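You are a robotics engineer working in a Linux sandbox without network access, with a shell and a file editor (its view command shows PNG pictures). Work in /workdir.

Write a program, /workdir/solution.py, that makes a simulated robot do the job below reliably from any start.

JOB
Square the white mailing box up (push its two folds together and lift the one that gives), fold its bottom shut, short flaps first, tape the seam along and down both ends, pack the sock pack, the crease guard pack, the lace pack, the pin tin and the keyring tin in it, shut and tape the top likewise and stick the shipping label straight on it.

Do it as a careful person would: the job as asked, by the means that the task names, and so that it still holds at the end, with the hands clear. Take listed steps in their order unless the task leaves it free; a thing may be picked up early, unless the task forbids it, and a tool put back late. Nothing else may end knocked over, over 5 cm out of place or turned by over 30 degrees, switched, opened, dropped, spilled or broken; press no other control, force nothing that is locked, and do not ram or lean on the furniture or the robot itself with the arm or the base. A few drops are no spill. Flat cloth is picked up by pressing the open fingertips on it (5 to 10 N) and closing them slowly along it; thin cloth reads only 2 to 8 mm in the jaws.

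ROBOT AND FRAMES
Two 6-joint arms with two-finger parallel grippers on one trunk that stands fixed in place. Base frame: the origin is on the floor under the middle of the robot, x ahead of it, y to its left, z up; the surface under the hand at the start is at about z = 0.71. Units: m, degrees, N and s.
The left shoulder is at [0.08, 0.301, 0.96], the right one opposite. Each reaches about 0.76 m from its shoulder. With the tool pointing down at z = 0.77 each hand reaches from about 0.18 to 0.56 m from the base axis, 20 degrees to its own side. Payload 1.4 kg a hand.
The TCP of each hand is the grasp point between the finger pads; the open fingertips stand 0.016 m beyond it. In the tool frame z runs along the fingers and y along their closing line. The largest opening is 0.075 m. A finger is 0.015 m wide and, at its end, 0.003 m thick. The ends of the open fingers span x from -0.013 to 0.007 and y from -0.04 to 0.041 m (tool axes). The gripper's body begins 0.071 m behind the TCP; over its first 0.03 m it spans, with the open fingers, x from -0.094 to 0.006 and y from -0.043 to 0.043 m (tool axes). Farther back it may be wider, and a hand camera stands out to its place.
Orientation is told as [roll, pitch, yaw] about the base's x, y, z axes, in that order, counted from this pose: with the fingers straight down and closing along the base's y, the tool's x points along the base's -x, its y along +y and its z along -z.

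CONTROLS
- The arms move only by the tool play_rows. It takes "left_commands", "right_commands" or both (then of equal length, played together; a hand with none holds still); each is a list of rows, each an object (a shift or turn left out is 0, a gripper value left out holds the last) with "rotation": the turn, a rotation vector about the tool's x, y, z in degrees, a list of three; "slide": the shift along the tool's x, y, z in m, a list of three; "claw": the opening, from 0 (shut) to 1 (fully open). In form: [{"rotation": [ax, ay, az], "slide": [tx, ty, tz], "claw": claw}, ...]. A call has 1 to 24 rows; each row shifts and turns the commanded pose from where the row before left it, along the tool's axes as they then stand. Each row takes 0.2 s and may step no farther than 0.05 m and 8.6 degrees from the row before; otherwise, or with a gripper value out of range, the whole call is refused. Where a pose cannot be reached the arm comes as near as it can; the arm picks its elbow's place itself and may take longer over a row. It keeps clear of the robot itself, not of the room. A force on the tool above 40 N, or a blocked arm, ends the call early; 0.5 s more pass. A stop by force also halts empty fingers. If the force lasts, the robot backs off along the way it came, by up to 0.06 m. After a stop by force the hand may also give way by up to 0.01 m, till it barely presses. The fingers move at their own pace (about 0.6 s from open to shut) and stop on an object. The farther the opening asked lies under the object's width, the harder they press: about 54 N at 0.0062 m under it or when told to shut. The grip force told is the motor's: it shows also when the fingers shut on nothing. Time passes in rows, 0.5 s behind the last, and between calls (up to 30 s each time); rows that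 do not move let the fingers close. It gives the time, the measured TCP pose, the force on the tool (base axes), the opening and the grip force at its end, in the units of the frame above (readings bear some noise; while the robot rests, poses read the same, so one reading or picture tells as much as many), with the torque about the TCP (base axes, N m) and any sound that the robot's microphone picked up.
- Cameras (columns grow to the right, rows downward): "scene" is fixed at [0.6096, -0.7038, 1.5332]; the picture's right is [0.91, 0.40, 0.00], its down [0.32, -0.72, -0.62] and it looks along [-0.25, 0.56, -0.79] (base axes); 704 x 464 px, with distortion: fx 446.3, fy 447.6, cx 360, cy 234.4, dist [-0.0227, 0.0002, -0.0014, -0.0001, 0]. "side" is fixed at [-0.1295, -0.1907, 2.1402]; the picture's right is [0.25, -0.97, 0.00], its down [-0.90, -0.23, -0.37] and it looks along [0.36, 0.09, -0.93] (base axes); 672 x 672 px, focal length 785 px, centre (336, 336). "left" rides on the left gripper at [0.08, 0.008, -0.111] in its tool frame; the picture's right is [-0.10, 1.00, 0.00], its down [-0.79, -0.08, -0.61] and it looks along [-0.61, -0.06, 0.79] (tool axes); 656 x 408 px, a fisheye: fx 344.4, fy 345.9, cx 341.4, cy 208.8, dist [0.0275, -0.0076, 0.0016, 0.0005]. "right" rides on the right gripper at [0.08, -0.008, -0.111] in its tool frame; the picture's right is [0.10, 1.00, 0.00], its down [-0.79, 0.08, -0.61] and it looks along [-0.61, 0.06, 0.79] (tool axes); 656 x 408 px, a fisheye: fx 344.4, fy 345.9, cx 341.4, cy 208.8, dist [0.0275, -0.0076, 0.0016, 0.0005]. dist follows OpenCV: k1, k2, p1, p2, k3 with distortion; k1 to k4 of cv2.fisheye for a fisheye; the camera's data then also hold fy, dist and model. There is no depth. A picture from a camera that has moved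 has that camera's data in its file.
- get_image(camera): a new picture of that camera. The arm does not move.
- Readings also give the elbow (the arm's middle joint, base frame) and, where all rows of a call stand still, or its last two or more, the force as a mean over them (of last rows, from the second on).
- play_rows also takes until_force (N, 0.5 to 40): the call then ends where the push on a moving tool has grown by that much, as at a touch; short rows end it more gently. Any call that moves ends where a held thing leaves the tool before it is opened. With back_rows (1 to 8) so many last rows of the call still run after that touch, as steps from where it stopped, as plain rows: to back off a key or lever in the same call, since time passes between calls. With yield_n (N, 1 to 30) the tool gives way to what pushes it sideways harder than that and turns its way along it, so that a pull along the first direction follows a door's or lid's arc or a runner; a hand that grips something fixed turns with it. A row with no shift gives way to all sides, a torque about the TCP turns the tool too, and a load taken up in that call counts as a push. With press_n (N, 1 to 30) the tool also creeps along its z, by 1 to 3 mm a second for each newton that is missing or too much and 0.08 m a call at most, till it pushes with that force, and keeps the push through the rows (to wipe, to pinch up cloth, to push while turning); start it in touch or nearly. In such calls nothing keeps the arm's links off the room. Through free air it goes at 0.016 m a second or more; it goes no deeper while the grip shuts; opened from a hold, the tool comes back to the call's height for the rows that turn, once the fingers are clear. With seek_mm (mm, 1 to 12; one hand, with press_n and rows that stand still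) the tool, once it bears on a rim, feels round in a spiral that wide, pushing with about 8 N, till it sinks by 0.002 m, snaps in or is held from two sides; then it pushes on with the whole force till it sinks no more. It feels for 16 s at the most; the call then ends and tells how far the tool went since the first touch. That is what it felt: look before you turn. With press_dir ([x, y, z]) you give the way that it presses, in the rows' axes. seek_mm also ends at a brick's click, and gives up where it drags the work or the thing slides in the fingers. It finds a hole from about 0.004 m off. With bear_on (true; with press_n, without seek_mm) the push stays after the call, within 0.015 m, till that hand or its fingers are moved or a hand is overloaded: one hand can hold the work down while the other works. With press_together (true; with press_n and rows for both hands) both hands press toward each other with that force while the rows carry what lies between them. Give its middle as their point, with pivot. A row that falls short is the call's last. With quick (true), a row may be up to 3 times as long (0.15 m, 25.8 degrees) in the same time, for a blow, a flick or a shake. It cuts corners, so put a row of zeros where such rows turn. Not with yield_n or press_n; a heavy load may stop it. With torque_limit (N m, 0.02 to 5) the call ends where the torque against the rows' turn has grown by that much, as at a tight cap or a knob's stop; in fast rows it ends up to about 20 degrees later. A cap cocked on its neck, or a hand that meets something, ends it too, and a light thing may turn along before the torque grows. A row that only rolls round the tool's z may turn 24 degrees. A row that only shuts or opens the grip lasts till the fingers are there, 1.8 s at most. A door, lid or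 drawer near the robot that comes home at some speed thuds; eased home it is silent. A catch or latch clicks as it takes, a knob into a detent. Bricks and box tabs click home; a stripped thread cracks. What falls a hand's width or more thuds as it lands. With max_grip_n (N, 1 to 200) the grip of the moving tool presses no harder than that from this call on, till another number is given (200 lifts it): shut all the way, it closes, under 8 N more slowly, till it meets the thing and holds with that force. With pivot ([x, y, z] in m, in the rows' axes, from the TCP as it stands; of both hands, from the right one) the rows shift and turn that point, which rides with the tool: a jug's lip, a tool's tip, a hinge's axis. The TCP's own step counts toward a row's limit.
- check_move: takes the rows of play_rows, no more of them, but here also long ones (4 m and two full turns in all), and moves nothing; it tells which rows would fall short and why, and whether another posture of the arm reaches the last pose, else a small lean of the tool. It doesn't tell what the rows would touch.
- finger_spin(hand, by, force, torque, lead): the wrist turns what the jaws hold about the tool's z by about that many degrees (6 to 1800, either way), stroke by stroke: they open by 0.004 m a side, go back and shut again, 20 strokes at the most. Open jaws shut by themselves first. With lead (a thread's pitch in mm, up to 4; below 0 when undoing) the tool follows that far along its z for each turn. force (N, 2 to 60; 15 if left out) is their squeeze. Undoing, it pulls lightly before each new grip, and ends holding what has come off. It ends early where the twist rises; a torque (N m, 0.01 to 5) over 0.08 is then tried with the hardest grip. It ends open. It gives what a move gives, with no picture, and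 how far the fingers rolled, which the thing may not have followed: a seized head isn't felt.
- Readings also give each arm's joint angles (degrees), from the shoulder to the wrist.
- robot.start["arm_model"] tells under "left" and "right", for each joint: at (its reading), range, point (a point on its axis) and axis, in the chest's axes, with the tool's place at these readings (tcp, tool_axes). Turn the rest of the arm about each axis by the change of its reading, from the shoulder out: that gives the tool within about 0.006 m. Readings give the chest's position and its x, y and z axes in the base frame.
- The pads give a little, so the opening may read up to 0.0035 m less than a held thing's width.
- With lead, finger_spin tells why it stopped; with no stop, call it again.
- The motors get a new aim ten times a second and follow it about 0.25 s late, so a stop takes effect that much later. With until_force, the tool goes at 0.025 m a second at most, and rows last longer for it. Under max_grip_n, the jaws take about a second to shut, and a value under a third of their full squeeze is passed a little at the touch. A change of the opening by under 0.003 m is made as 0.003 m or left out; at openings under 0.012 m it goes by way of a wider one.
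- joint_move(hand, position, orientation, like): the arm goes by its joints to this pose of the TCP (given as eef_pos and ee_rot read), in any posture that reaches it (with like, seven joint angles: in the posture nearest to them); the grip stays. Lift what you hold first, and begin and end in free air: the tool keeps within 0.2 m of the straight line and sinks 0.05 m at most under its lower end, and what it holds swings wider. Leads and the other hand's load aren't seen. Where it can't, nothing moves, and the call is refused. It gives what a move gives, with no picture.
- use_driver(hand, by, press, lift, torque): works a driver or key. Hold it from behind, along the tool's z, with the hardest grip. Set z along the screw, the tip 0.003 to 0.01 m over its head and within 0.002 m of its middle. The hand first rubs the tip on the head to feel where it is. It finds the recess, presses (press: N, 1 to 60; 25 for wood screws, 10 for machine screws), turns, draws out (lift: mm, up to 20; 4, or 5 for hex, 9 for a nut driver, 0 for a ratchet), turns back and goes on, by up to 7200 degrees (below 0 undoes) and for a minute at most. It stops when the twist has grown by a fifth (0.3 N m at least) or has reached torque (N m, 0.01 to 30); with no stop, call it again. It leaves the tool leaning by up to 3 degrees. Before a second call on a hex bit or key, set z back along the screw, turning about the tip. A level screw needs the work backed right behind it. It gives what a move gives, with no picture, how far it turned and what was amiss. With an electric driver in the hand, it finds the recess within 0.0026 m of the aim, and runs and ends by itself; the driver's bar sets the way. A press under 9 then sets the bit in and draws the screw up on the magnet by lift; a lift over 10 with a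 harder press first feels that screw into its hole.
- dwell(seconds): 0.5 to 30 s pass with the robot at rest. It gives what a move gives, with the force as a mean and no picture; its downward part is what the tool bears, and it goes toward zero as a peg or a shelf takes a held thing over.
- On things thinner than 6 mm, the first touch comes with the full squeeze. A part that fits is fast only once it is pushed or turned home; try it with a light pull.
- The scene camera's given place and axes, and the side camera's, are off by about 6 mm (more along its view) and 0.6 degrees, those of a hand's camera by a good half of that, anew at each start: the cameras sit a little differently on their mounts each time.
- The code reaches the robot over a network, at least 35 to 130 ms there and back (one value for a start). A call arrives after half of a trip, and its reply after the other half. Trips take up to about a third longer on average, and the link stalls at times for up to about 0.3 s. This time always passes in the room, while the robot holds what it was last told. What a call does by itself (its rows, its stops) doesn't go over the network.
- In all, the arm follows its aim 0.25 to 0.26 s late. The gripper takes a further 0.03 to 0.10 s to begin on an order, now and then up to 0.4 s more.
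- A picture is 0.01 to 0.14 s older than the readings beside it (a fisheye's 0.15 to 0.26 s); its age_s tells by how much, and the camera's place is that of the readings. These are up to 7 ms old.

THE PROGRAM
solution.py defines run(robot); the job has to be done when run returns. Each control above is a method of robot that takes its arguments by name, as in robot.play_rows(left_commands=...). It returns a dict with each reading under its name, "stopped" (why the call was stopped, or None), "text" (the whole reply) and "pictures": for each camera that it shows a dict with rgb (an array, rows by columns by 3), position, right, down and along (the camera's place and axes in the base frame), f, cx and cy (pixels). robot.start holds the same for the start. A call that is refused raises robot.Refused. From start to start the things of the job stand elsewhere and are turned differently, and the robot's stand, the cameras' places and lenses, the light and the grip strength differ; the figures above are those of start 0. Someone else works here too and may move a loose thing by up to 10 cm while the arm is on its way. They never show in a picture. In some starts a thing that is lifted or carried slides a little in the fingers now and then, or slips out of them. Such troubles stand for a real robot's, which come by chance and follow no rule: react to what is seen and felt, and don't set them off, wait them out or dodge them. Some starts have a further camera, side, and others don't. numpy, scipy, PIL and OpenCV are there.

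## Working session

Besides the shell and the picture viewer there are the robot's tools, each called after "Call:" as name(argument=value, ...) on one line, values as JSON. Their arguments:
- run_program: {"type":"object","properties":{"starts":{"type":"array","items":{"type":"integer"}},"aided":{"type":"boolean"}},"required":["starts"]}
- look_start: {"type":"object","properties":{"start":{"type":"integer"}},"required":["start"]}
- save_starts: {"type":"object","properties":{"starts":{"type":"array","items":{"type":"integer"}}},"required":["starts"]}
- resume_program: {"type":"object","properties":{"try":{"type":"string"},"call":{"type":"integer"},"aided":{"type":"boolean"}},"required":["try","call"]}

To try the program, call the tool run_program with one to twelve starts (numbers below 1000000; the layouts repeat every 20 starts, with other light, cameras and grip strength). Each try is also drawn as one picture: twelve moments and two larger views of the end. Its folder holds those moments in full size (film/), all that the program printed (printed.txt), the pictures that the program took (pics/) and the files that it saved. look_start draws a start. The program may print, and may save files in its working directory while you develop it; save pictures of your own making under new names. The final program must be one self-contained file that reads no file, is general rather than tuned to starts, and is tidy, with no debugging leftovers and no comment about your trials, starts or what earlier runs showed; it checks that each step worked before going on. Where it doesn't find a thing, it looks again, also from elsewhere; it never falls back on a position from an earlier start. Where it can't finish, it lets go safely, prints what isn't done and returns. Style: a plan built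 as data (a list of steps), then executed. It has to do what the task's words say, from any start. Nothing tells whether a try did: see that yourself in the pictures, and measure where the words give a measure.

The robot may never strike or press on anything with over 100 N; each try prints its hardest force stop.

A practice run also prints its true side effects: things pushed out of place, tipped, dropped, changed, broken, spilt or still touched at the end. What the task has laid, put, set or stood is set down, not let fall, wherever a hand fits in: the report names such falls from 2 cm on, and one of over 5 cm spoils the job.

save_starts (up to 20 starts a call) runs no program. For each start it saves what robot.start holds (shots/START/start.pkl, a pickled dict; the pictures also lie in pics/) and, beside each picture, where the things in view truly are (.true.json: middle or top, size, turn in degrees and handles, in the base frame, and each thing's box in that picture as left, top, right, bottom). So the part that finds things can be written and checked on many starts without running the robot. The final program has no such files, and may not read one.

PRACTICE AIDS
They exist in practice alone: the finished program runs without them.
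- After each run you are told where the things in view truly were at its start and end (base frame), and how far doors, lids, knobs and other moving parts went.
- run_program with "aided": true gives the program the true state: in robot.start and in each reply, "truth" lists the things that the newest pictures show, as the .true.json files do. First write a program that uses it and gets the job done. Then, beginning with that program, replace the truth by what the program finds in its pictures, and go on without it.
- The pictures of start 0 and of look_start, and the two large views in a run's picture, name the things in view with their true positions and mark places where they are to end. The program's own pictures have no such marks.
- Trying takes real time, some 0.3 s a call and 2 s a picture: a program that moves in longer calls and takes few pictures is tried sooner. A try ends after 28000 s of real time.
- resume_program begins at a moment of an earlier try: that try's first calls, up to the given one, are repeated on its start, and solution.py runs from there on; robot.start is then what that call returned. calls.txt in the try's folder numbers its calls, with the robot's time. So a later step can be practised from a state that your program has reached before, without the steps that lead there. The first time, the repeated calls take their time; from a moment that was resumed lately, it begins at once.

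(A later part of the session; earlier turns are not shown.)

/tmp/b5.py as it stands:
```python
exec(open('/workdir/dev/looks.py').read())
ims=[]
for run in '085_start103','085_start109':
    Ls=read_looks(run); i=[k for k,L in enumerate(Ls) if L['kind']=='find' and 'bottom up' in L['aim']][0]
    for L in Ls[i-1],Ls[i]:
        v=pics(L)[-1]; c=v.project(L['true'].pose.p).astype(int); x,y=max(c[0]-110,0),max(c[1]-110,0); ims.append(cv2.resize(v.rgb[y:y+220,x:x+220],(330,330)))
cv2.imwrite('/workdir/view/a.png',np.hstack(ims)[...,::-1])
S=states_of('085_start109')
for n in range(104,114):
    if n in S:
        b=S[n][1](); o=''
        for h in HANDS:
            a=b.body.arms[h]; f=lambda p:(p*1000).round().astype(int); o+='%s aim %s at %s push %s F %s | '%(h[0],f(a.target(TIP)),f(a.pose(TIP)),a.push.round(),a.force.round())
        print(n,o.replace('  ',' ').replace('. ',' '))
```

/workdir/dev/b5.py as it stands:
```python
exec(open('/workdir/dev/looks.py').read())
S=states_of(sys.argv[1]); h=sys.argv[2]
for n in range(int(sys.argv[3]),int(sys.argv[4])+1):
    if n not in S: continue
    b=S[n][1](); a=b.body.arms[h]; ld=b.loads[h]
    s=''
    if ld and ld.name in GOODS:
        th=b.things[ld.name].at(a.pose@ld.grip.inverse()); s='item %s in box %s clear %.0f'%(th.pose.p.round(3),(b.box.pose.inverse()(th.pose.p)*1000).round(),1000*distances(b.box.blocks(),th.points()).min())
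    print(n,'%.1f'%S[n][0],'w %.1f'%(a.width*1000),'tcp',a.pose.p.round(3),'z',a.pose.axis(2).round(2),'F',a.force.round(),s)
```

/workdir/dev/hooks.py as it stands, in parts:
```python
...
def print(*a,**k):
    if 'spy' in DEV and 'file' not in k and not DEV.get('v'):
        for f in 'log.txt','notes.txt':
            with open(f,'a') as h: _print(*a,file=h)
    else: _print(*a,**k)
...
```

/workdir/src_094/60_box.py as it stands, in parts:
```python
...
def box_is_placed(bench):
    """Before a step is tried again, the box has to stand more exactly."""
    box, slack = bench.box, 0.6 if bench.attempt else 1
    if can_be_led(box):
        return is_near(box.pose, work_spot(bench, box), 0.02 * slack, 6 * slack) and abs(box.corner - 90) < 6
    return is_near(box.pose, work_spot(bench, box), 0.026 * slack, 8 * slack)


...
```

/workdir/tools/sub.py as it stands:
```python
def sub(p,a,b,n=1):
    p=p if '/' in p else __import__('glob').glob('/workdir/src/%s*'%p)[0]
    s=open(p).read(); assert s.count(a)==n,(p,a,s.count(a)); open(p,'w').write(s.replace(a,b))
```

```bash
cd /workdir; python3 - <<'EOF'
import sys; sys.path.insert(0,'/workdir/tools')
from sub import sub
sub('60',"""    if carry.margin > (-0.5 if bench.box.top[0] > 0.7 else 0.1) or box_is_placed(bench):""",
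"""    if carry.margin > (-0.5 if bench.box.top[0] > 0.7 else max(0.1 - 0.25 * bench.attempt, -0.4)) or box_is_placed(bench):""")
EOF
ls runs/094_start232 runs/094_start232/film; python3 -c "
from PIL import Image
print(Image.open('runs/094_start232/film.png').size, Image.open(sorted(__import__('glob').glob('runs/094_start232/film/*'))[-1]).size)"; ls runs/094_start232/pics | tail -5; ls tools
```

```text
runs/094_start232:
calls.txt
film
film.png
log.txt
looks.log
notes.txt
pics
printed.txt
solution.py

runs/094_start232/film:
00_0s.png
01_54s.png
02_139s.png
03_222s.png
04_362s.png
05_500s.png
06_769s.png
07_1068s.png
08_1322s.png
09_1543s.png
10_1901s.png
11_2185s.png
(1280, 1000) (640, 400)
979_left.png
997_left.json
997_left.png
998_right.json
998_right.png
build.py
lg.sh
m
mont.py
p
sh.sh
sub.py
v
z
```

View /workdir/runs/094_start232/film.png

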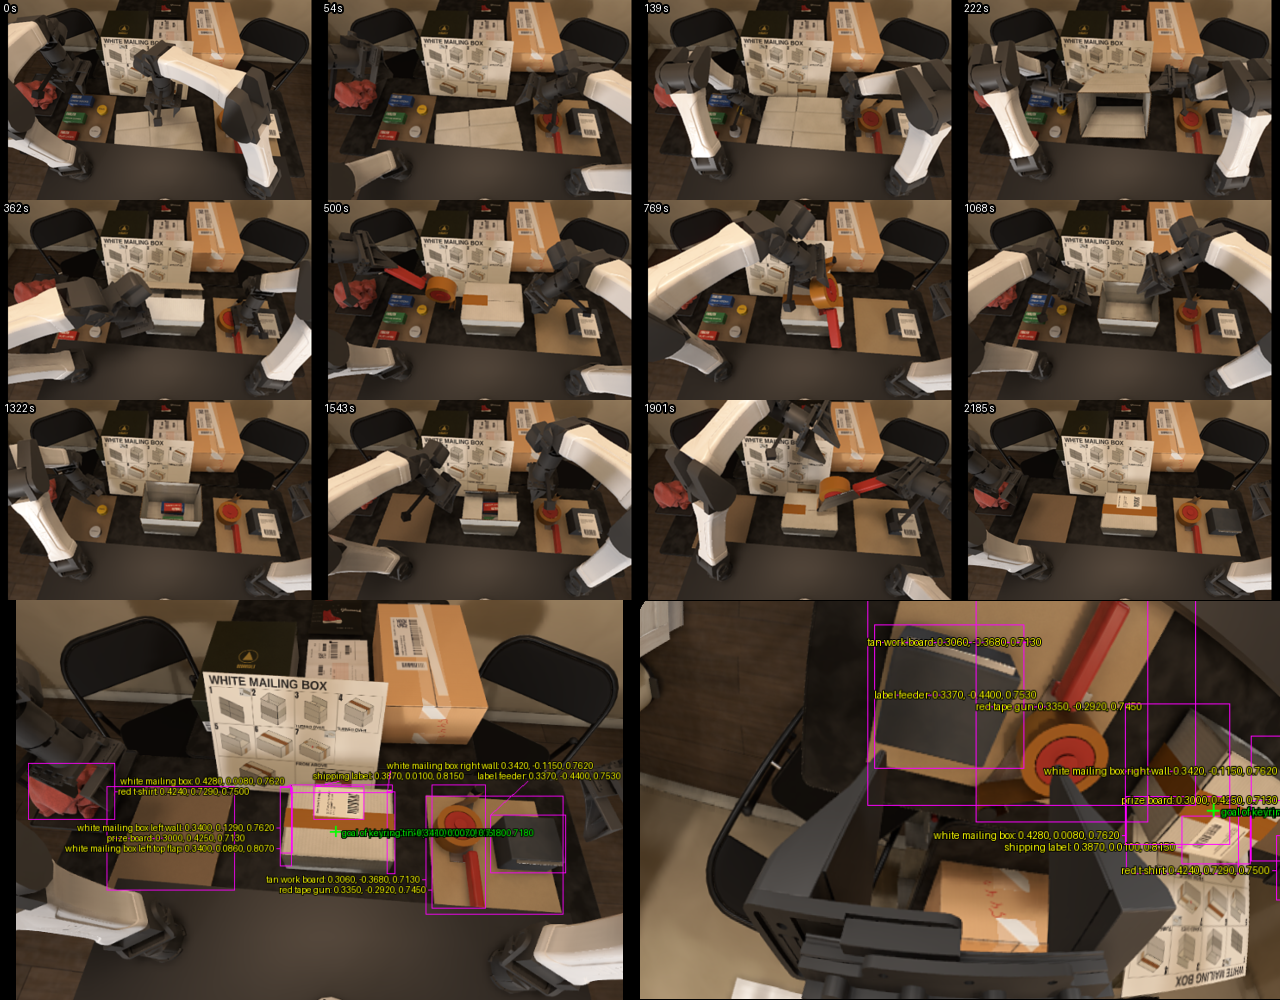

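```bash
cd /workdir; for d in runs/0{87,88,89,92,94}_start*; do grep -h "left the tool\|is not in the" $d/log.txt $d/notes.txt 2>/dev/null | grep -v "^!!" | cut -c1-150 | sort -u | sed "s|^|$(basename $d) |"; done; ls -d runs/0{87,88,89,92,94}_start* | wc -l; python3 dev/b5.py 094_start237 right 194 200; python3 dev/b5.py 094_start237 left 634 640
```

```text
087_start152   !! 292 543.8 play_rows {'heard': 'thud', 'stopped in row 3 (left hand)': 'the held thing left the tool; the commanded pose is now the measured one'}
087_start152 take the tape gun in the right hand: a move was cut short (stopped in row 3 (left hand): the held thing left the tool; the commanded pose is now the m
088_start163   !! 479 977.3 play_rows {'stopped in row 5 (left hand)': 'the held thing left the tool; the commanded pose is now the measured one'} stopped in row 5
088_start163   !! 631 1231.5 play_rows {'stopped in row 5 (left hand)': 'the held thing left the tool; the commanded pose is now the measured one'} stopped in row 
088_start163   !! 765 1471.6 play_rows {'stopped in row 7 (right hand)': 'the held thing left the tool; the commanded pose is now the measured one'} stopped in row
088_start163 pack the keyring tin: a move was cut short (stopped in row 5 (left hand): the held thing left the tool; the commanded pose is now the measured one)
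088_start163 pack the sock pack: a move was cut short (stopped in row 5 (left hand): the held thing left the tool; the commanded pose is now the measured one)
088_start163 take the tape gun in the left hand: a move was cut short (stopped in row 7 (right hand): the held thing left the tool; the commanded pose is now the m
088_start172   !! 609 1141.3 play_rows {'stopped in row 1 (left hand)': 'the held thing left the tool; the commanded pose is now the measured one'} stopped in row 
088_start172 pack the sock pack: a move was cut short (stopped in row 1 (left hand): the held thing left the tool; the commanded pose is now the measured one)
092_start204 pack the sock pack: the sock pack is not in the left hand
092_start208   !! 721 1422.9 play_rows {'heard': 'thud', 'stopped in row 4 (left hand)': 'the held thing left the tool; the commanded pose is now the measured one'
092_start208 pack the lace pack: a move was cut short (stopped in row 4 (left hand): the held thing left the tool; the commanded pose is now the measured one)
092_start214   !! 184 372.1 play_rows {'stopped in row 6 (right hand)': 'the held thing left the tool; the commanded pose is now the measured one'} stopped in row 
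092_start214 take the tape gun in the left hand: a move was cut short (stopped in row 6 (right hand): the held thing left the tool; the commanded pose is now the m
094_start237   !! 198 383.9 play_rows {'stopped in row 6 (right hand)': 'the held thing left the tool; the commanded pose is now the measured one'} stopped in row 
094_start237   !! 638 1248.2 play_rows {'stopped in row 5 (left hand)': 'the held thing left the tool; the commanded pose is now the measured one'} stopped in row 
094_start237 pack the pin tin: a move was cut short (stopped in row 5 (left hand): the held thing left the tool; the commanded pose is now the measured one)
094_start237 take the tape gun in the left hand: a move was cut short (stopped in row 6 (right hand): the held thing left the tool; the commanded pose is now the m
46
194 378.3 w 50.0 tcp [ 0.479 -0.328  0.804] z [-0.2   0.02 -0.98] F [-4.  0. -1.] 
195 380.1 w 50.0 tcp [ 0.467 -0.326  0.752] z [-0.2   0.04 -0.98] F [-1. -0.  6.] 
196 380.9 w 22.0 tcp [ 0.466 -0.326  0.749] z [-0.21  0.03 -0.98] F [1. 1. 8.] 
197 381.9 w 22.0 tcp [ 0.465 -0.327  0.752] z [-0.21  0.04 -0.98] F [-2.  0. -2.] 
198 383.9 w 21.6 tcp [ 0.465 -0.327  0.756] z [-0.22  0.03 -0.98] F [ 1.  0. -6.] 
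199 385.0 w 0.0 tcp [ 0.473 -0.327  0.838] z [-0.18  0.03 -0.98] F [-1.  1. -1.] 
200 385.8 w 0.0 tcp [ 0.473 -0.327  0.836] z [-0.18  0.03 -0.98] F [-0.  0.  0.] 
634 1240.3 w 74.8 tcp [0.554 0.299 0.766] z [ 0.  0. -1.] F [0. 1. 1.] 
635 1241.5 w 74.8 tcp [0.554 0.302 0.766] z [-0.  0. -1.] F [-5.  1.  1.] 
636 1242.7 w 74.8 tcp [0.556 0.301 0.768] z [ 0.  0. -1.] F [-8.  1.  2.] 
637 1246.1 w 74.8 tcp [0.556 0.301 0.737] z [ 0.  0. -1.] F [ 0. -0.  1.] 
638 1248.2 w 48.8 tcp [0.555 0.302 0.733] z [-0.  0. -1.] F [-2. -1.  3.] item [0.555 0.299 0.726] in box [ 297. -152.  -37.] clear 110
639 1249.3 w 32.0 tcp [0.553 0.302 0.795] z [-0.02  0.01 -1.  ] F [ 2. -0. -2.] item [0.552 0.299 0.788] in box [ 297. -149.   26.] clear 110
640 1250.1 w 14.0 tcp [0.552 0.303 0.795] z [-0.02  0.01 -1.  ] F [-0. -0.  0.] item [0.552 0.3   0.788] in box [ 298. -149.   26.] clear 110
```

```bash
cd /workdir; cat src/10_kinematics.py src/20_cameras.py
```

```text
from contextlib import suppress
from copy import copy
from functools import partial
from typing import Callable, NamedTuple

import cv2
import numpy as np
import scipy.sparse as sparse
from scipy.optimize import least_squares
from scipy.sparse.csgraph import connected_components
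from scipy.spatial.transform import Rotation

cv2.setNumThreads(1)

# ---------------------------------------------------------------- geometry (m, degrees)

TABLE = 0.71
X, Y, Z = np.eye(3)
HANDS = ('left', 'right')
SIDE = {'left': 1.0, 'right': -1.0}
OTHER = {'left': 'right', 'right': 'left'}


class Failed(Exception):
    """A step did not reach its aim."""


def vec(*values):
    return np.array(values, float)


def unit(v):
    return v / np.linalg.norm(v, axis=-1, keepdims=True)


def sin(angle):
    return np.sin(np.radians(angle))


def cos(angle):
    return np.cos(np.radians(angle))


def angle_of(x, y):
    return np.degrees(np.arctan2(y, x))


def heading(v):
    return angle_of(v[..., 0], v[..., 1])


def wrap(angle, period=360.0):
    return (angle + period / 2) % period - period / 2


def triple(*parts):
    """Vectors from their components, any of which may be an array."""
    return np.stack(np.broadcast_arrays(*parts), axis=-1).astype(float)


def times(amount, direction):
    return np.asarray(amount, float)[..., None] * direction


def dot(a, b):
    return np.sum(a * b, axis=-1)


def cross(a, b):
    return a[..., [1, 2, 0]] * b[..., [2, 0, 1]] - a[..., [2, 0, 1]] * b[..., [1, 2, 0]]


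def rotated(R, v):
    return (R @ np.asarray(v, float)[..., None])[..., 0]


def about_axis(k, angle):
    i, j = (k + 1) % 3, (k + 2) % 3
    R = np.zeros(np.shape(angle) + (3, 3))
    R[..., k, k] = 1
    R[..., i, i] = R[..., j, j] = cos(angle)
    R[..., j, i] = sin(angle)
    R[..., i, j] = -R[..., j, i]
    return R


rx, ry, rz = (partial(about_axis, k) for k in range(3))


def turn(rotation_vector):
    return Rotation.from_rotvec(rotation_vector, degrees=True).as_matrix()


def turn_vector(R):
    return Rotation.from_matrix(R).as_rotvec(degrees=True)


class Pose:
    """A place p and axes R, or arrays of them; `a @ b` chains poses and `a(points)` carries points."""

    def __init__(self, p=(0, 0, 0), R=np.eye(3)):
        self.p, self.R = np.array(p, float), R

    def __matmul__(self, other):
        return Pose(self(other.p), self.R @ other.R)

    def __call__(self, points):
        return rotated(self.R, points) + self.p

    def __getitem__(self, index):
        shape = np.broadcast_shapes(self.p.shape[:-1], self.R.shape[:-2])
        return Pose(np.broadcast_to(self.p, shape + (3,))[index], np.broadcast_to(self.R, shape + (3, 3))[index])

    def axis(self, k):
        return self.R[..., k]

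    def inverse(self):
        back = np.swapaxes(self.R, -1, -2)
        return Pose(-rotated(back, self.p), back)

    def shifted(self, by):
        return Pose(self.p + by, self.R)

    def turned(self, R, about):
        return Pose(about + rotated(R, self.p - about), R @ self.R)

    def toward(self, other, share):
        return Pose(self.p + share * (other.p - self.p), self.R @ turn(share * turn_vector(self.R.T @ other.R)))

    def gap(self, other):
        angle = np.degrees(np.arccos(np.clip((np.sum(self.R * other.R) - 1) / 2, -1, 1)))
        return np.linalg.norm(self.p - other.p), angle


def stacked(poses):
    return Pose([pose.p for pose in poses], np.array([pose.R for pose in poses]))


def tool_axes(roll=0.0, pitch=0.0, yaw=0.0):
    return rz(yaw) @ ry(pitch) @ rx(roll) @ np.diag([-1.0, 1.0, -1.0])


def axes_from(z, x):
    """Axes with the given z, and with x on the side of the given x."""
    z = unit(np.asarray(z, float))
    y = unit(cross(z, np.asarray(x, float)))
    return triple(cross(y, z), y, z)


# ---------------------------------------------------------------- the arms

JOINT_LOW = vec(-148, -88, 28, -87, 3, -117)
JOINT_HIGH = vec(173, 118, 174, 87, 177, 117)
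JOINT_PACE = vec(5, 4, 4, 7, 7, 7)
JOINT_LAG = vec(0, 0, 0, 1.2, 1.2, 1.2)
STIFFNESS = np.radians(vec(80, 80, 80, 10, 10, 10))
DEAD_BAND = vec(0.3, 0.92, 0.8, 0.62, 0.7, 0.55)
MOST_TRIM = vec(2, 2, 2, 6, 6, 6)
FLEX = vec(0.03, 0.05, 0.03, 0.47, 0.7, 0.5)
BACKLASH = vec(0.16, 0.05, 0.02, 0.02, 0.08, 0.05)
TIP = vec(-0.003, 0, 0.016)
FLANGE_TO_TCP = vec(0.1663, 0, -0.044)
FLANGE_TO_TOOL = np.array([[0, 0, 1.0], [0, 1, 0], [-1, 0, 0]])


def shoulder(hand):
    return vec(0.06, 0.3 * SIDE[hand], 0.96)


def chain(hand, q):
    """The tool's pose, and a point on each joint's axis and that axis."""
    s = SIDE[hand]
    q = np.moveaxis(q, -1, 0)
    base = rz(-s * q[0])
    upper = base @ ry(q[1])
    fore = base @ ry(q[1] + q[2] - 90)
    wrist = base @ ry(q[1] + q[2] + q[3] - 90)
    neck = wrist @ rz(s * (q[4] - 90))
    flange = neck @ rx(-s * q[5])
    links = shoulder(hand), 0.02 * base[..., 0], 0.264 * upper[..., 2], fore @ vec(0.245, 0, 0.06), 0.074 * wrist[..., 0], 0 * Z
    points = np.cumsum(np.swapaxes(triple(*links), -1, -2), axis=-2)
    axes = triple(-s * Z, base[..., 1], base[..., 1], base[..., 1], s * wrist[..., 2], -s * neck[..., 0])
    return Pose(points[..., 5, :] + flange @ FLANGE_TO_TCP, flange @ FLANGE_TO_TOOL), points, np.swapaxes(axes, -1, -2)


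def forward(hand, q):
    return chain(hand, q)[0]


def inverse(hand, pose):
    """Joint angles for a tool pose; out of reach they lie beyond the joints' limits."""
    s = SIDE[hand]
    flange = pose.R @ FLANGE_TO_TOOL.T
    centre = pose.p - flange @ FLANGE_TO_TCP - shoulder(hand)
    yaw = heading(centre)
    M = rz(-yaw) @ flange
    swing = np.degrees(np.arcsin(np.clip(M[..., 1, 0], -1, 1)))
    pitch = wrap(angle_of(M[..., 0, 0], -M[..., 2, 0]) - 60) + 60
    out = np.hypot(centre[..., 0], centre[..., 1]) - 0.02 - 0.074 * cos(pitch)
    up = centre[..., 2] + 0.074 * sin(pitch)
    upper, fore = 0.264, np.hypot(0.245, 0.06)
    c = (out ** 2 + up ** 2 - upper ** 2 - fore ** 2) / (2 * upper * fore)
    bend = np.degrees(np.arccos(np.clip(c, -1, 1)) - np.arccosh(np.maximum(c, 1)))
    lean = angle_of(up, out) - angle_of(upper + fore * cos(bend), fore * sin(bend))
    elbow = bend + angle_of(0.245, 0.06)
    return triple(-s * yaw, lean, elbow, pitch - lean - elbow + 90, 90 + s * swing, -s * angle_of(M[..., 1, 1], -M[..., 1, 2]))


def joint_margin(q):
    return np.minimum(q - JOINT_LOW, JOINT_HIGH - q).min(axis=-1)


def joint_torques(hand, q, forces):
    """Torques of forces (base axes) at points (tool axes) about the six joints."""
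    tool, points, axes = chain(hand, q)
    return sum((dot(cross(tool(at)[..., None, :] - points, force), axes) for at, force in forces), np.zeros(6))


def own_weight_torques(hand, q):
    tool, points, axes = chain(hand, q)
    centres = np.vstack([(points[1:4] + points[2:5]) / 2, points[4] + 0.04 * tool.R[:, 2], tool((-0.029, 0, -0.09))])
    weights = np.triu(np.ones((6, 6)))[:, 1:] * vec(11.8, 9.8, 3.9, 3.4, 5.9)
    levers = weights @ centres - weights.sum(axis=1)[:, None] * points
    return np.sum(cross(levers, -Z) * axes, axis=1)


class Arm:
    """What is known of one arm: its calibration, its readings, its last command and its load.

    A state of the arm is six joint angles and the force with which its point of contact pushes."""

    def __init__(self, hand, reply):
        self.hand = hand
        self.offsets = np.zeros(6)
        self.base = Pose()
        self.mount = None
        self.carried = []
        self.contact, self.push = TIP, np.zeros(3)
        self.trim = np.zeros(6)
        self.slide = np.zeros(6)
        self.read(reply)
        self.aim = self.reading
        self.goal = self.q

    def read(self, reply):
        self.reading = Pose(reply[self.hand + '_eef_pos'], tool_axes(*reply[self.hand + '_ee_rot']))
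        self.q = np.delete(np.array(reply[self.hand + '_joint angles'], float), 2)
        self.width = reply[self.hand + '_width']
        self.force = np.array(reply[self.hand + '_ft_force'])
        self.torque = np.array(reply[self.hand + '_ft_torque'])

    @property
    def state(self):
        return np.r_[self.goal, self.push]

    def load(self, q, push):
        """Joint torques from what the hand carries and from the force with which it pushes."""
        return joint_torques(self.hand, q, self.carried + [(self.contact, -push)])

    def sag(self, q, push):
        return FLEX * (own_weight_torques(self.hand, q) + self.load(q, push))

    def link_angles(self):
        return self.q + self.sag(self.q, self.push) - BACKLASH * self.slide

    @property
    def pose(self):
        return self.base @ forward(self.hand, self.link_angles() + self.offsets)

    @property
    def target(self):
        return self.base @ forward(self.hand, self.goal + self.offsets + self.sag(self.goal, self.push))

    @property
    def miss(self):
        """How far the point of contact is from where it was sent."""
        return self.pose(self.contact) - self.target(self.contact)

    def roughly(self, poses):
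        return inverse(self.hand, self.base.inverse() @ poses) - self.offsets

    def solve(self, pose, push=np.zeros(3)):
        """The state that puts the tool at a pose while it pushes with this force."""
        q = self.roughly(pose)
        return np.r_[q - self.sag(q, push), push]


# ---------------------------------------------------------------- cameras

FINGER_CORNERS = np.array([(0.007, 0.001, 0.017), (-0.013, 0, 0.017), (0.007, 0, -0.066), (0.007, 0.029, -0.062), (-0.094, 0, -0.071), (-0.094, 0.03, -0.071)])
PALM_CORNERS = np.array([(x, y, z) for x in (-0.09, 0.008) for y in (-0.04, 0.04) for z in (-0.068, -0.1)])


class View:
    """A picture with its camera's lens and pose; `free` is 0 where the camera's own gripper covers it."""

    def __init__(self, name, data):
        self.name = name
        self.rgb = np.ascontiguousarray(data['rgb'])
        u, _, vt = np.linalg.svd(np.column_stack([data['right'], data['down'], data['along']]))
        self.pose = Pose(data['position'], u @ vt)
        self.focal, self.centre = np.float32([(data['f'], data.get('fy', data['f'])), (data['cx'], data['cy'])])
        self.dist = np.float32(data.get('dist', np.zeros(5)))
        self.fisheye = data.get('model') == 'fisheye'
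        self.free = np.ones(self.rgb.shape[:2], np.float32)

    def pixels(self, local):
        x, y, z = local[..., 0], local[..., 1], local[..., 2]
        k = self.dist
        if self.fisheye:
            r = np.hypot(x, y) + 1e-9
            t = np.arctan2(r, z)
            t2 = np.minimum(t * t, 2.5)
            gain = t * (1 + t2 * (k[0] + t2 * (k[1] + t2 * (k[2] + t2 * k[3])))) / r
            u, v = x * gain, y * gain
        else:
            z = np.maximum(z, 1e-3)
            x, y = x / z, y / z
            r2 = np.minimum(x * x + y * y, 2.5)
            gain = 1 + r2 * (k[0] + r2 * (k[1] + r2 * k[4]))
            u = x * gain + 2 * k[2] * x * y + k[3] * (r2 + 2 * x * x)
            v = y * gain + k[2] * (r2 + 2 * y * y) + 2 * k[3] * x * y
        return np.stack([u, v], axis=-1) * self.focal + self.centre

    def project(self, points):
        return self.pixels((np.asarray(points) - self.pose.p) @ self.pose.R)

    def bearings(self, pixels):
        """Unit rays through pixels, in the camera's axes."""
        want = (np.asarray(pixels, float) - self.centre) / self.focal
        guess = want.copy()
        for _ in range(8):
            r = np.linalg.norm(guess, axis=-1, keepdims=True) + 1e-9
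            rays = np.concatenate([guess * np.sin(r) / r, np.cos(r)] if self.fisheye else [guess, np.ones_like(r)], axis=-1)
            guess = guess + want - (self.pixels(rays) - self.centre) / self.focal
        return unit(rays)

    def mask_gripper(self, mount, width):
        finger = FINGER_CORNERS + width / 2 * Y
        for corners in finger, finger * (1, -1, 1), PALM_CORNERS:
            lines = np.linspace(corners[:, None], corners, 5).reshape(-1, 3)
            cv2.fillConvexPoly(self.free, cv2.convexHull(self.pixels(mount.inverse()(lines)).astype(np.int32)), 0)
        self.free = cv2.erode(self.free, np.ones((7, 7)))


def sample(image, pixels):
    """Bilinear values of an image at an array of pixels; zero outside it."""
    flat = np.asarray(pixels, np.float32).reshape(-1, 2)
    padded = np.concatenate([flat, np.zeros((-len(flat) % 256 or 256, 2), np.float32)]).reshape(-1, 256, 2)
    values = cv2.remap(image, np.clip(padded, -9, 9999), None, cv2.INTER_LINEAR)
    return values.reshape((-1,) + image.shape[2:])[:len(flat)].reshape(np.shape(pixels)[:-1] + image.shape[2:])


# ---------------------------------------------------------------- self-calibration from pictures of the room

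# Per arm: joint offsets, camera shift and turn on its mount, base shift and tilt.
ARM_SPREAD = vec(0.7, 0.4, 0.5, 2, 2, 2, 0.004, 0.004, 0.004, 0.25, 0.25, 0.25, 0.01, 0.003, 0.003, 0.15, 0.3)
ARM_TYPICAL = vec(0, 0.3, 0.2, *np.zeros(13), -0.85)


def features(view):
    grey = cv2.cvtColor(view.rgb, cv2.COLOR_RGB2GRAY)
    grey = (255 * (grey / 255.0) ** 0.7).astype(np.uint8)
    points, marks = cv2.SIFT_create(1000, contrastThreshold=0.02).detectAndCompute(grey, view.free.astype(np.uint8))
    if len(points) < 2:
        return np.zeros((0, 3)), np.zeros((0, 128), np.float32)
    return view.bearings(np.array([p.pt for p in points]) - 0.25), np.sqrt(marks / marks.sum(axis=1, keepdims=True))


def match(a, b, pose_a, pose_b):
    """Indices of features of two pictures that show the same points."""
    nothing = np.zeros(0, int), np.zeros(0, int)
    if min(len(a[0]), len(b[0])) < 12:
        return nothing
    alike = a[1] @ b[1].T
    i, j = np.arange(len(alike)), alike.argmax(axis=1)
    best, mutual = alike[i, j], alike.argmax(axis=0)[j] == i
    alike[i, j] = 0
    normals = unit(cross(pose_b.p - pose_a.p, a[0] @ pose_a.R.T) + 1e-9)
    keep = mutual & (1 - best < 0.64 * (1 - alike.max(axis=1)))
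    keep &= np.abs(np.sum(normals * (b[0][j] @ pose_b.R.T), axis=1)) < 0.2
    i, j = i[keep], j[keep]
    if len(i) < 12:
        return nothing
    _, good = cv2.findEssentialMat(a[0][i, :2] / a[0][i, 2:], b[0][j, :2] / b[0][j, 2:], np.eye(3), cv2.RANSAC, 0.99, 0.004, 200)
    if good is None or good.sum() < 10:
        return nothing
    return i[good.ravel() > 0], j[good.ravel() > 0]


def link_features(views):
    """For each sighting of a point seen three times or more: its picture, its point and its bearing."""
    found = [features(view) for view in views]
    first = np.cumsum([0] + [len(f[0]) for f in found])
    pairs = [np.array(match(found[a], found[b], views[a].pose, views[b].pose)) + [[first[a]], [first[b]]]
             for a in range(len(views)) for b in range(a)]
    i, j = np.hstack(pairs)
    point = connected_components(sparse.coo_matrix((np.ones(len(i)), (i, j)), shape=(first[-1],) * 2), directed=False)[1]
    picture = np.repeat(np.arange(len(views)), np.diff(first))
    keep = np.bincount(point)[point] >= 3
    return picture[keep], np.unique(point[keep], return_inverse=True)[1], np.vstack([f[0] for f in found])[keep]


def skew(v):
    return np.swapaxes(cross(v[:, None, :], np.eye(3)[None]), 1, 2)


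def totals(index, values):
    out = np.zeros((index.max() + 1,) + values.shape[1:])
    np.add.at(out, index, values)
    return out


def bundle_adjust(model, count, picture, point, bearing):
    """Fit `count` parameters to the sightings. model(x) gives camera places, axes and further residuals."""
    x = np.zeros(count)
    places, axes, _ = model(x)
    rays = np.einsum('nij,nj->ni', axes[picture], bearing)
    across = np.eye(3) - rays[:, :, None] * rays[:, None, :]
    world = np.linalg.solve(totals(point, across + 1e-5 * np.eye(3)), totals(
        point, np.einsum('nij,nj->ni', across, places[picture]) + 1e-5 * (places[picture] + rays))[..., None])[..., 0]
    rows = np.broadcast_to(picture[:, None, None] * 6 + np.arange(6)[:, None], (len(point), 6, 3)).ravel()
    columns = np.broadcast_to(point[:, None, None] * 3 + np.arange(3), (len(point), 6, 3)).ravel()
    shape = (6 * len(places), 3 * len(world))
    for step in range(20):
        places, axes, extra = model(x)
        if step % 5 == 0:
            nudged = [model(x + 1e-3 * e) for e in np.eye(count)]
            slope = np.column_stack([np.hstack([p - places, np.radians(turn_vector(R @ axes.transpose(0, 2, 1)))]).ravel()
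                                     for p, R, _ in nudged]) / 1e-3
            extra_slope = np.column_stack([e - extra for _, _, e in nudged]) / 1e-3
        offset = world[point] - places[picture]
        distance = np.linalg.norm(offset, axis=1)
        toward = offset / distance[:, None]
        rays = np.einsum('nij,nj->ni', axes[picture], bearing)
        miss = (toward - rays) * 345
        size = np.linalg.norm(miss, axis=1)
        scale = max(1.0, 30 * 0.7 ** step)
        root = (0.5 / np.hypot(scale, size))[:, None, None]
        by_point = root * (np.eye(3) - toward[:, :, None] * toward[:, None, :]) * (345 / distance)[:, None, None]
        by_camera = np.concatenate([-by_point, root * skew(rays) * 345], axis=2).transpose(0, 2, 1)
        miss = root * miss[..., None]
        normal = totals(point, by_point @ by_point)
        normal += np.eye(3) * (1 + np.trace(normal, axis1=1, axis2=2) * (1e-3 if step < 8 else 1e-5))[:, None, None]
        freedom = np.linalg.inv(normal)
        pull = totals(point, by_point @ miss)
        coupling = by_camera @ by_point
        W = sparse.csr_matrix((coupling.ravel(), (rows, columns)), shape)
        reduced = sparse.csr_matrix(((coupling @ freedom[point]).ravel(), (rows, columns)), shape)
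        own, drive = np.zeros((len(places), 6, 6)), np.zeros((len(places), 6, 1))
        np.add.at(own, picture, by_camera @ by_camera.transpose(0, 2, 1))
        np.add.at(drive, picture, by_camera @ miss)
        S = (sparse.block_diag(list(own)) - reduced @ W.T).toarray()
        change = -np.linalg.solve(slope.T @ S @ slope + extra_slope.T @ extra_slope,
                                  slope.T @ (drive.ravel() - reduced @ pull.ravel()) + extra_slope.T @ extra)
        world -= (freedom @ (pull + (W.T @ (slope @ change)).reshape(-1, 3, 1)))[..., 0]
        x += change
    return x, size < 2, world


def calibrate(arms, shots):
    """Fit both arms' offsets, bases and camera mounts to `shots`: (view, link angles, pose read) each."""
    views = [view for view, _, _ in shots]
    told = {}
    for hand in HANDS:
        mounts = [reading.inverse() @ view.pose for view, _, reading in shots if view.name == hand]
        told[hand] = Pose(np.mean([m.p for m in mounts], axis=0), Rotation.from_matrix([m.R for m in mounts]).mean().as_matrix())

    def unpack(x):
        parts = {}
        for hand, v in zip(HANDS, x.reshape(2, -1) * ARM_SPREAD + ARM_TYPICAL):
            base = Pose().turned(turn((*v[15:], 0)), shoulder(hand)).shifted(v[12:15])
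            parts[hand] = v[:6], base, Pose(told[hand].p + v[6:9], turn(v[9:12]) @ told[hand].R)
        return parts

    def model(x):
        parts = unpack(x)
        tools = [parts[view.name][1] @ forward(view.name, q + parts[view.name][0]) for view, q, _ in shots]
        cameras = [tool @ parts[view.name][2] for tool, view in zip(tools, views)]
        astray = [(tool.p - reading.p) / 0.01 for tool, (_, _, reading) in zip(tools, shots)]
        return np.array([c.p for c in cameras]), np.array([c.R for c in cameras]), np.concatenate([x, *astray])

    picture, point, bearing = link_features(views)
    if len(picture) < 300:
        raise Failed('the hand cameras show too little to calibrate the arms')
    x, fits, _ = bundle_adjust(model, 2 * len(ARM_SPREAD), picture, point, bearing)
    for hand, (offsets, base, mount) in unpack(x).items():
        arms[hand].offsets, arms[hand].base, arms[hand].mount = offsets, base, mount
    for view, place, axes in zip(views, *model(x)[:2]):
        view.pose = Pose(place, axes)
    return fits
```

```bash
cd /workdir; cat src/51_fit.py src/54_shapes.py src/55_square.py
```

```text
# ---------------------------------------------------------------- fitting shapes to pictures

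CARD_WHITE = vec(1.13, 1, 0.81)
# Hue, how far from it a colour may be, and its least saturation.
HUES = {'red': (4, 16, 0.3), 'orange': (30, 12, 0.42), 'yellow': (46, 12, 0.48), 'green': (135, 55, 0.15), 'blue': (224, 25, 0.25), 'brown': (28, 40, 0.12)}
EDGE_BINS = 12
COARSE, MEDIUM, FINE = 6, 3, 1


class Sight:
    """A picture, as maps of how well each pixel agrees with an edge or a colour: above zero for, below zero against."""

    def __init__(self, view, arms=()):
        self.view, self.arms, self.maps = view, arms, {}
        self.white = np.float32(CARD_WHITE * np.percentile((view.rgb / CARD_WHITE).max(axis=2), 97))

    @property
    def rgb(self):
        return self.view.rgb / self.white

    def edge_maps(self, shrink):
        soft = cv2.GaussianBlur(np.sqrt(self.rgb), (0, 0), 0.5 * shrink + 0.3)[::shrink, ::shrink]
        dx, dy = (1000 * cv2.Sobel(soft, cv2.CV_32F, *order) for order in ((1, 0), (0, 1)))
        found = cv2.Canny(dx.astype(np.int16), dy.astype(np.int16), 90, 170, L2gradient=True) > 0
        direction = angle_of(np.sum(dy * dy - dx * dx, axis=2), np.sum(-2 * dx * dy, axis=2)) / 2
        maps = []
        for angle in np.arange(EDGE_BINS) * 180 / EDGE_BINS:
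            others = ~(found & (np.abs(wrap(direction - angle, 180)) < 16))
            near = np.exp(-np.minimum(cv2.distanceTransform(others.astype(np.uint8), cv2.DIST_L2, 3) / 2, 4) ** 2)
            maps.append(near - 0.2 - 0.6 * cv2.blur(near, (25, 25)))
        return np.array(maps)

    def tint(self, colour):
        hue, saturation, value = cv2.split(cv2.cvtColor(cv2.GaussianBlur(self.rgb, (0, 0), 0.8), cv2.COLOR_RGB2HSV))
        if colour == 'pale':
            return np.minimum((0.3 - saturation) / 0.1, (value - 0.26) / 0.08).clip(0, 1)
        middle, spread, least = HUES[colour]
        return np.min([(spread - np.abs(wrap(hue - middle))) / 4, (saturation - least) / 0.08, (value - 0.1) / 0.05], axis=0).clip(0, 1)

    def read(self, colour, shrink, pixels, layer=0):
        """The map of a colour, or without a colour the edge map of each layer's direction, at these pixels."""
        if (colour, shrink) not in self.maps:
            maps = cv2.GaussianBlur(self.tint(colour), (0, 0), shrink)[None, ::shrink, ::shrink] - 0.5 if colour else self.edge_maps(shrink)
            self.maps[colour, shrink] = np.pad(np.int8(np.round(127 * maps * self.view.free[::shrink, ::shrink])), ((0, 0), (1, 1), (1, 1)))
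        maps = self.maps[colour, shrink]
        columns, rows = ((pixels[..., k] / shrink + 1.5).clip(0, maps.shape[2 - k] - 1).astype(int) for k in (0, 1))
        return maps[layer, rows, columns] / np.float32(127)

    def shows(self, points, blocks):
        eye = self.view.pose.p
        return ~np.any([hidden(blocks, eye, points)] + [arm.hide(eye, points) for arm in self.arms], axis=0)


class Match:
    """What some pictures ought to show of a thing among other blocks. The box is shaded too unevenly for its colour to be more than a rough guide."""

    def __init__(self, sights, thing, blocks, shrink):
        self.shrink, self.parts = shrink, []
        edges, blocks = thing.edges(), blocks + thing.blocks()
        paint = [] if isinstance(thing, Box) and shrink < COARSE else thing.paint()
        for sight in sights:
            lines = edges[sight.shows(edges.mean(axis=1), blocks)]
            step = 1 + len(lines) * shrink // 500
            self.parts.append((sight, None, lines[::step].reshape(-1, 3), step))
            self.parts += [(sight, colour, spots[sight.shows(spots, blocks)], 2 * sign) for colour, spots, sign in paint]

    def readings(self, moves):
        """For the thing moved in each of some ways: what its edges and spots meet, and their weights."""
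        values, weights = [], []
        for sight, colour, points, weight in self.parts:
            local = sight.view.pose.inverse() @ moves
            pixels = sight.view.pixels((points @ np.swapaxes(local.R, -1, -2) + local.p[:, None]).astype(np.float32))
            if colour:
                values.append(sight.read(colour, self.shrink, pixels))
            else:
                way = pixels[:, 1::2] - pixels[:, ::2]
                layer = np.round(heading(way) * EDGE_BINS / 180).astype(int) % EDGE_BINS
                values.append(sight.read(None, self.shrink, pixels[:, ::2] + way / 2, layer))
                weight = weight * np.minimum(np.hypot(way[..., 0], way[..., 1]) / 8, 1)
            weights.append(weight * (values[-1] != 0))
        return np.hstack(values), np.hstack(weights)

    def scores(self, moves):
        return dot(*self.readings(moves))

    def verdict(self):
        """The score of the thing where it is, and the weight of all that is in view of it. Without its colour it scores nothing."""
        values, weights = self.readings(Pose([0 * Z]))
        coloured = [np.sum(sight.read(colour, self.shrink, sight.view.project(spots)) > 0) for sight, colour, spots, sign in self.parts if colour and sign > 0]
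        return min(np.sum(values * weights), 0 if coloured and sum(coloured) < 3 else np.inf), np.sum(np.abs(weights))


def fit(sights, thing, blocks, shrink, reach, frame=None, count=150):
    """The thing where the pictures show it, within `reach`: shifts along and turns about the frame's axes, and a change of the box's corner."""
    match, frame = Match(sights, thing, blocks, shrink), frame or Pose((*thing.pose.p[:2], TABLE))
    axes, corner = thing.pose.R, getattr(thing, 'corner', 90)

    def moves(rows):
        rigid = frame @ Pose(rows[:, :3], turn(rows[:, 3:6])) @ frame.inverse()
        slant = triple(cos(corner + rows[:, 6]) - cos(corner), sin(corner + rows[:, 6]) - sin(corner), 0) / sin(corner)
        return rigid, rigid @ Pose().turned(axes @ (np.eye(3) + slant[:, :, None] * Y) @ axes.T, frame.p)

    def score(rows):
        return np.concatenate([match.scores(moves(part)[1]) for part in np.array_split(rows, 1 + len(rows) // 200)])

    best = search(score, -reach, np.minimum(reach, (*reach[:6], FLAT + 1 - corner)), count)[0]
    rigid, whole = (move[0] for move in moves(best[None]))
    thing = thing.at(Pose(whole(thing.pose.p), rigid.R @ axes))
    return thing.sheared(corner + best[6]) if best[6] else thing


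def board(length, width):
    return Thing([Block(Pose(), (length, width, BOARD))], [outline(length, width) + BOARD / 2 * Z], brown=patch(length, width, 8) + BOARD / 2 * Z)


SHEET = Pose(R=ry(-58)) @ Pose(0.15 * X)
LEAFLET_SHAPE = Thing([Block(SHEET @ Pose(-0.05 * Z), (0.3, 0.42, 0.1))], [SHEET(outline(0.3, 0.42))], 10, pale=SHEET(patch(0.3, 0.42, 8)))
TABLE_SHAPE = Thing([block_between((0, -1, -0.1), (1, 1, 0))])


# ---------------------------------------------------------------- squaring the flat box up

SQUARED = 102.0


def tip_at(point, R):
    return Pose(point - rotated(R, TIP), R)


def lying(x, y, angle):
    """The pose of the flat box whose length has this heading."""
    return Pose(triple(x, y, TABLE + 0.0065), rz(angle) @ rx(90))


def flat_spots(bench):
    """A score for places (x, y, heading) of the flat box: it wants room between the boards, for the hands, and to rise."""
    boards = [Block(block.pose, 2 * block.half + Z) for name in BOARDS for block in bench.things[name].blocks()]
    leaflet, edge, things = bench.things['leaflet'].blocks(), bench.things['table'].pose.p[0], bench.obstacles('box', 'table', *BOARDS)
    flat = Box(lying(0, 0, 90), FLAT)
    folds, inside = Folds(flat), flat.pose.inverse()
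    outline = inside(np.vstack([flat.points(), folds.frame(times(vec(0.015, -LENGTH - WIDTH - 0.015), Y))]) * (1, 1, 0) + TABLE * Z)
    risen = inside(folds.box(90).points())
    tools = {'left': inside @ folds.stop(SQUARED), 'right': inside @ folds.tool(-LENGTH - WIDTH - 0.014, 0, 0)}

    def score(rows):
        poses = lying(*rows.T[..., None])
        rooms = [distances(boards + leaflet, poses(outline)), distances(ROBOT_BLOCKS + leaflet, poses(risen)) + 0.006]
        rooms += [bench.balls(hand, bench.body.arms[hand].roughly(poses @ tool), 0).clear_of(things) + 0.004 for hand, tool in tools.items()]
        x, y, angle = rows.T
        facing = 90 + angle_of(x - 0.06, y + WIDTH / 2) / 2
        room = sum(np.minimum(part.min(axis=1) / 0.018, 1) for part in rooms)
        return room - 10 * np.abs(x - max(0.35, edge + 0.1)) - 5 * np.abs(y + 0.1) - np.abs(angle - facing) / 30

    return score, search(score, (0.27, -0.22, 82), (0.47, 0.1, 100), count=80)


def is_near(pose, goal, distance, angle):
    return np.linalg.norm((pose.p - goal.p)[:2]) < distance and abs(wrap(heading(pose.axis(0)) - heading(goal.axis(0)))) < angle


def flat_box_is_placed(bench):
    pose = bench.box.pose
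    if bench.box.corner < 170:
        return True
    score, (place, best) = flat_spots(bench)
    return is_near(pose, lying(*place), 0.008, 2.5) or score(vec(*pose.p[:2], heading(pose.axis(0)))[None])[0] > best - 0.45


def draw_along(bench, goal, force):
    """Slide the box to its goal under the fingertips of both hands, which bear on it with this force; then let go."""
    body, start = bench.body, bench.box.pose
    steps = [lying(*step.p[:2], heading(step.axis(0))) for step in [start, *straight(start, goal, 0.008, 2, least=4)]]
    paths = {hand: [step @ steps[0].inverse() @ arm.target.shifted(arm.miss * (1, 1, 0)) for step in steps[1:]] for hand, arm in body.arms.items()}
    ends = {hand: path[-1] for hand, path in paths.items()}
    body.must(body.follow(paths, {hand: force * (unit(path[-1].p - path[0].p + 1e-6) / 3 - Z) for hand, path in paths.items()}, rest=2))
    body.insist(ends)
    body.move(ends, dict.fromkeys(HANDS, -force * Z))
    body.withdraw(dict.fromkeys(HANDS, 0.04 * Z))
    bench.box = bench.box.at(goal)


def drag_flat_box(bench):
    body, start, goal = bench.body, bench.box.pose, lying(*flat_spots(bench)[1][0])
    ahead = np.clip(0.37 - (start.p[0] + goal.p[0]) / 2, -0.1, 0.1)
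    tips = {hand: tip_at(start((0.11 * SIDE[hand], 0.002, ahead)), rz(heading(start.axis(0)) - 90) @ tool_axes(-8 * SIDE[hand])) for hand in HANDS}
    bench.travel({hand: tip.shifted(0.04 * Z) for hand, tip in tips.items()}, claw=0)
    confirm(bench, 'box')
    body.move(tips, step=0.012)
    body.move(tips, dict.fromkeys(HANDS, -5 * Z), rest=1)
    draw_along(bench, goal, 5)


class Folds:
    """The ground plan of the lying box: the origin is under the fold that stays down, y points away from the other."""

    def __init__(self, box):
        along = unit(box.pose.axis(0) * (1, 1, 0))
        corner = box.wall(FAR)[0].p + LENGTH / 2 * along
        self.frame = Pose((*corner[:2], TABLE), rz(heading(along) - 90))

    def slide(self, by):
        self.frame = self.frame @ Pose(by * Y)

    def box(self, angle):
        """The box whose walls have come up by this angle."""
        centre = (self.rising(angle) + (0, CARD)) / 2
        return Box(self.frame @ Pose((0, *centre), rz(90) @ rx(90)), 180 - angle)

    def tool(self, y, z, tilt):
        """Shut fingers whose inner edge is at this place, the hand leaning to the left by `tilt`."""
        R = tool_axes(-tilt)
        edge = -0.003 * R[:, 1] * (1 if y > -0.05 else -1)
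        return self.frame @ tip_at(vec(0, y, z) - edge, R)

    def stop(self, angle):
        """The left fingertips against the fold that stays down. The hand leans away from the wall as that comes up."""
        return self.tool(0, np.interp(angle, (65, 95), (0.003, 0.012)), np.interp(angle, (45, SQUARED), (30, 46)))

    def lifter(self, angle, by=(0, 0)):
        """The right fingertips on the fold that gives."""
        return self.tool(*self.rising(angle) + by, np.interp(angle, (20, 90), (-35, -22)))

    def presser(self, angle):
        """The left fingertips on the upper wall."""
        return self.frame @ tip_at(vec(0, *self.rising(angle) + (0.15, CARD)), tool_axes(-10))

    def force(self, y, z):
        return self.frame.R @ vec(0, y, z)

    @staticmethod
    def rising(angle):
        """Where the fold that gives is, when its wall has come up by this angle."""
        return vec(-LENGTH - WIDTH * cos(angle), CARD + WIDTH * sin(angle))


def tip_gap(body):
    return np.linalg.norm(body.pose('left')(TIP) - body.pose('right')(TIP))


def squeeze_folds(body, folds, left, right, force, **options):
    way = unit(folds.frame(CARD * Z) - right(TIP))
    push = {'left': -force * way * (1, 1, 0) - 3 * Z, 'right': force * way}
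    body.must(body.move({'left': left, 'right': right}, push, step=0.008, swing=3, **options))


def part_folds(bench, folds, wanted):
    """Push the folds together, lifting the one that gives, until the walls part.

    The fingertips' edges must bear on the middle of the folds: on the outer corners they would hold the box shut."""
    body, span, stop = bench.body, LENGTH + WIDTH, folds.stop(0)
    beside = partial(folds.tool, -span - 0.014)
    bench.travel({'left': stop.shifted(0.05 * Z), 'right': beside(0.05, 0)}, claw=0)
    confirm(bench, 'box')
    body.move({'left': stop.shifted(0.012 * Z), 'right': beside(0.012, 0)})
    body.settle(HANDS)
    body.move({'left': stop, 'right': beside(0, 0)}, dict.fromkeys(HANDS, -3 * Z), step=0.005, rest=1)
    height = wanted = wanted + np.clip(body.pose('right')(TIP)[2] - TABLE, -0.003, 0.003)
    note('touch', body.pose('left')(TIP)[2] - TABLE - 0.0015, body.pose('right')(TIP)[2] - TABLE) #DEV
    body.move({'right': folds.tool(-span - 0.006, height, 0)}, step=0.004)
    body.settle(['right'], 0.001)
    for _ in range(4):
        body.move({'right': folds.tool(-span, height, 0)}, step=0.003, rest=1)
        note('height', body.pose('right')(TIP)[2] - TABLE - wanted, verbose=1) #DEV
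        error = TABLE + wanted - body.pose('right')(TIP)[2]
        if abs(error) < 0.0008:
            break
        height += 0.8 * error
    squeeze_folds(body, folds, stop, folds.tool(-span, height, 0), 5, rest=1)
    lifted = partial(folds.tool, -span * cos(7), height + span * sin(7))
    squeeze_folds(body, folds, stop, lifted(0), 6)
    squeeze_folds(body, folds, stop, lifted(-35), 7, rest=1)
    flat = tip_gap(body)
    for force in (11, 14, 17, 20, 23):
        squeeze_folds(body, folds, stop, lifted(-35), force, rest=3)
        note('press', force, flat - tip_gap(body), body.arms['left'].force[1], body.arms['right'].force[1]) #DEV
        if body.arms['left'].force[1] - body.arms['right'].force[1] < 8:
            raise Failed('the fingertips slipped off the folds')
        if flat - tip_gap(body) > 0.0025:
            return
    raise Failed('the folds did not give')


def catch_folds(bench, folds, angle):
    """Put the fingertips to the folds of a box that is partly open."""
    stop = folds.stop(angle)
    bench.travel({'left': stop.shifted(folds.force(0.025, 0.035)), 'right': folds.lifter(angle, (-0.03, 0.01))}, claw=0)
    confirm(bench, 'box')
    bench.body.move({'left': stop.shifted(folds.force(0.01, 0.004))}, step=0.012)
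    bench.body.settle(HANDS)
    squeeze_folds(bench.body, folds, stop, folds.lifter(angle), 0)


def raise_walls(body, folds, start):
    """Carry the fold that gives along its arc to past square, where the right hand alone can hold it for a moment."""
    for angle in np.linspace(start, SQUARED, int((SQUARED - start) / 13) + 2)[1:]:
        squeeze_folds(body, folds, folds.stop(angle), folds.lifter(angle), np.interp(angle, (20, 40, 60, 100), (10, 7, 5, 4)))
    body.move({'right': folds.lifter(SQUARED)}, {'right': folds.force(2.5, -12)}, rest=1)
    for place in (0.05, 0.07, 46), (0.08, 0.2, 35), (-0.05, 0.205, 10):
        body.move({'left': folds.tool(*place)})


def bend_over(body, folds, seconds):
    """With the left fingertips on the upper wall, hold the box far past square, so that its creases take a set."""
    pushes, angles = {'left': folds.force(1.5, -10), 'right': 0 * Z}, between(SQUARED, 135, 3)
    body.move({'left': folds.presser(SQUARED)}, step=0.01)
    body.move({'left': folds.presser(SQUARED)}, {'left': folds.force(1, -8)}, rest=1)
    body.follow({'left': map(folds.presser, angles), 'right': map(folds.lifter, angles)},
                {hand: stretched([body.arms[hand].push, push], len(angles)) for hand, push in pushes.items()}, rest=1)
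    note('bent', *(body.arms[hand].miss * 1000 for hand in HANDS), body.arms['left'].force) #DEV
    body.move({'right': folds.lifter(90, (-0.04, 0.02))})
    body.call('dwell', seconds=seconds)
    angles = between(135, 95, 4)
    body.follow({'left': map(folds.presser, angles)}, {'left': stretched([pushes['left'], -2 * Z, 0 * Z], len(angles))})
    body.move({'left': folds.presser(90).shifted(0.04 * Z)}, step=0.015)


def square_box(bench):
    folds, angle = Folds(bench.box), 180 - bench.box.corner
    folds.slide(0.006)
    if angle < 10:
        part_folds(bench, folds, (0.009, 0.008, 0.0105, 0.007)[bench.attempt % 4])
    else:
        catch_folds(bench, folds, angle)
    bench.box = folds.box(60)
    raise_walls(bench.body, folds, max(angle, 20))
    bend_over(bench.body, folds, 14)
    bench.box = folds.box(90)


def box_is_square(bench):
    return bench.box.corner < 98
```

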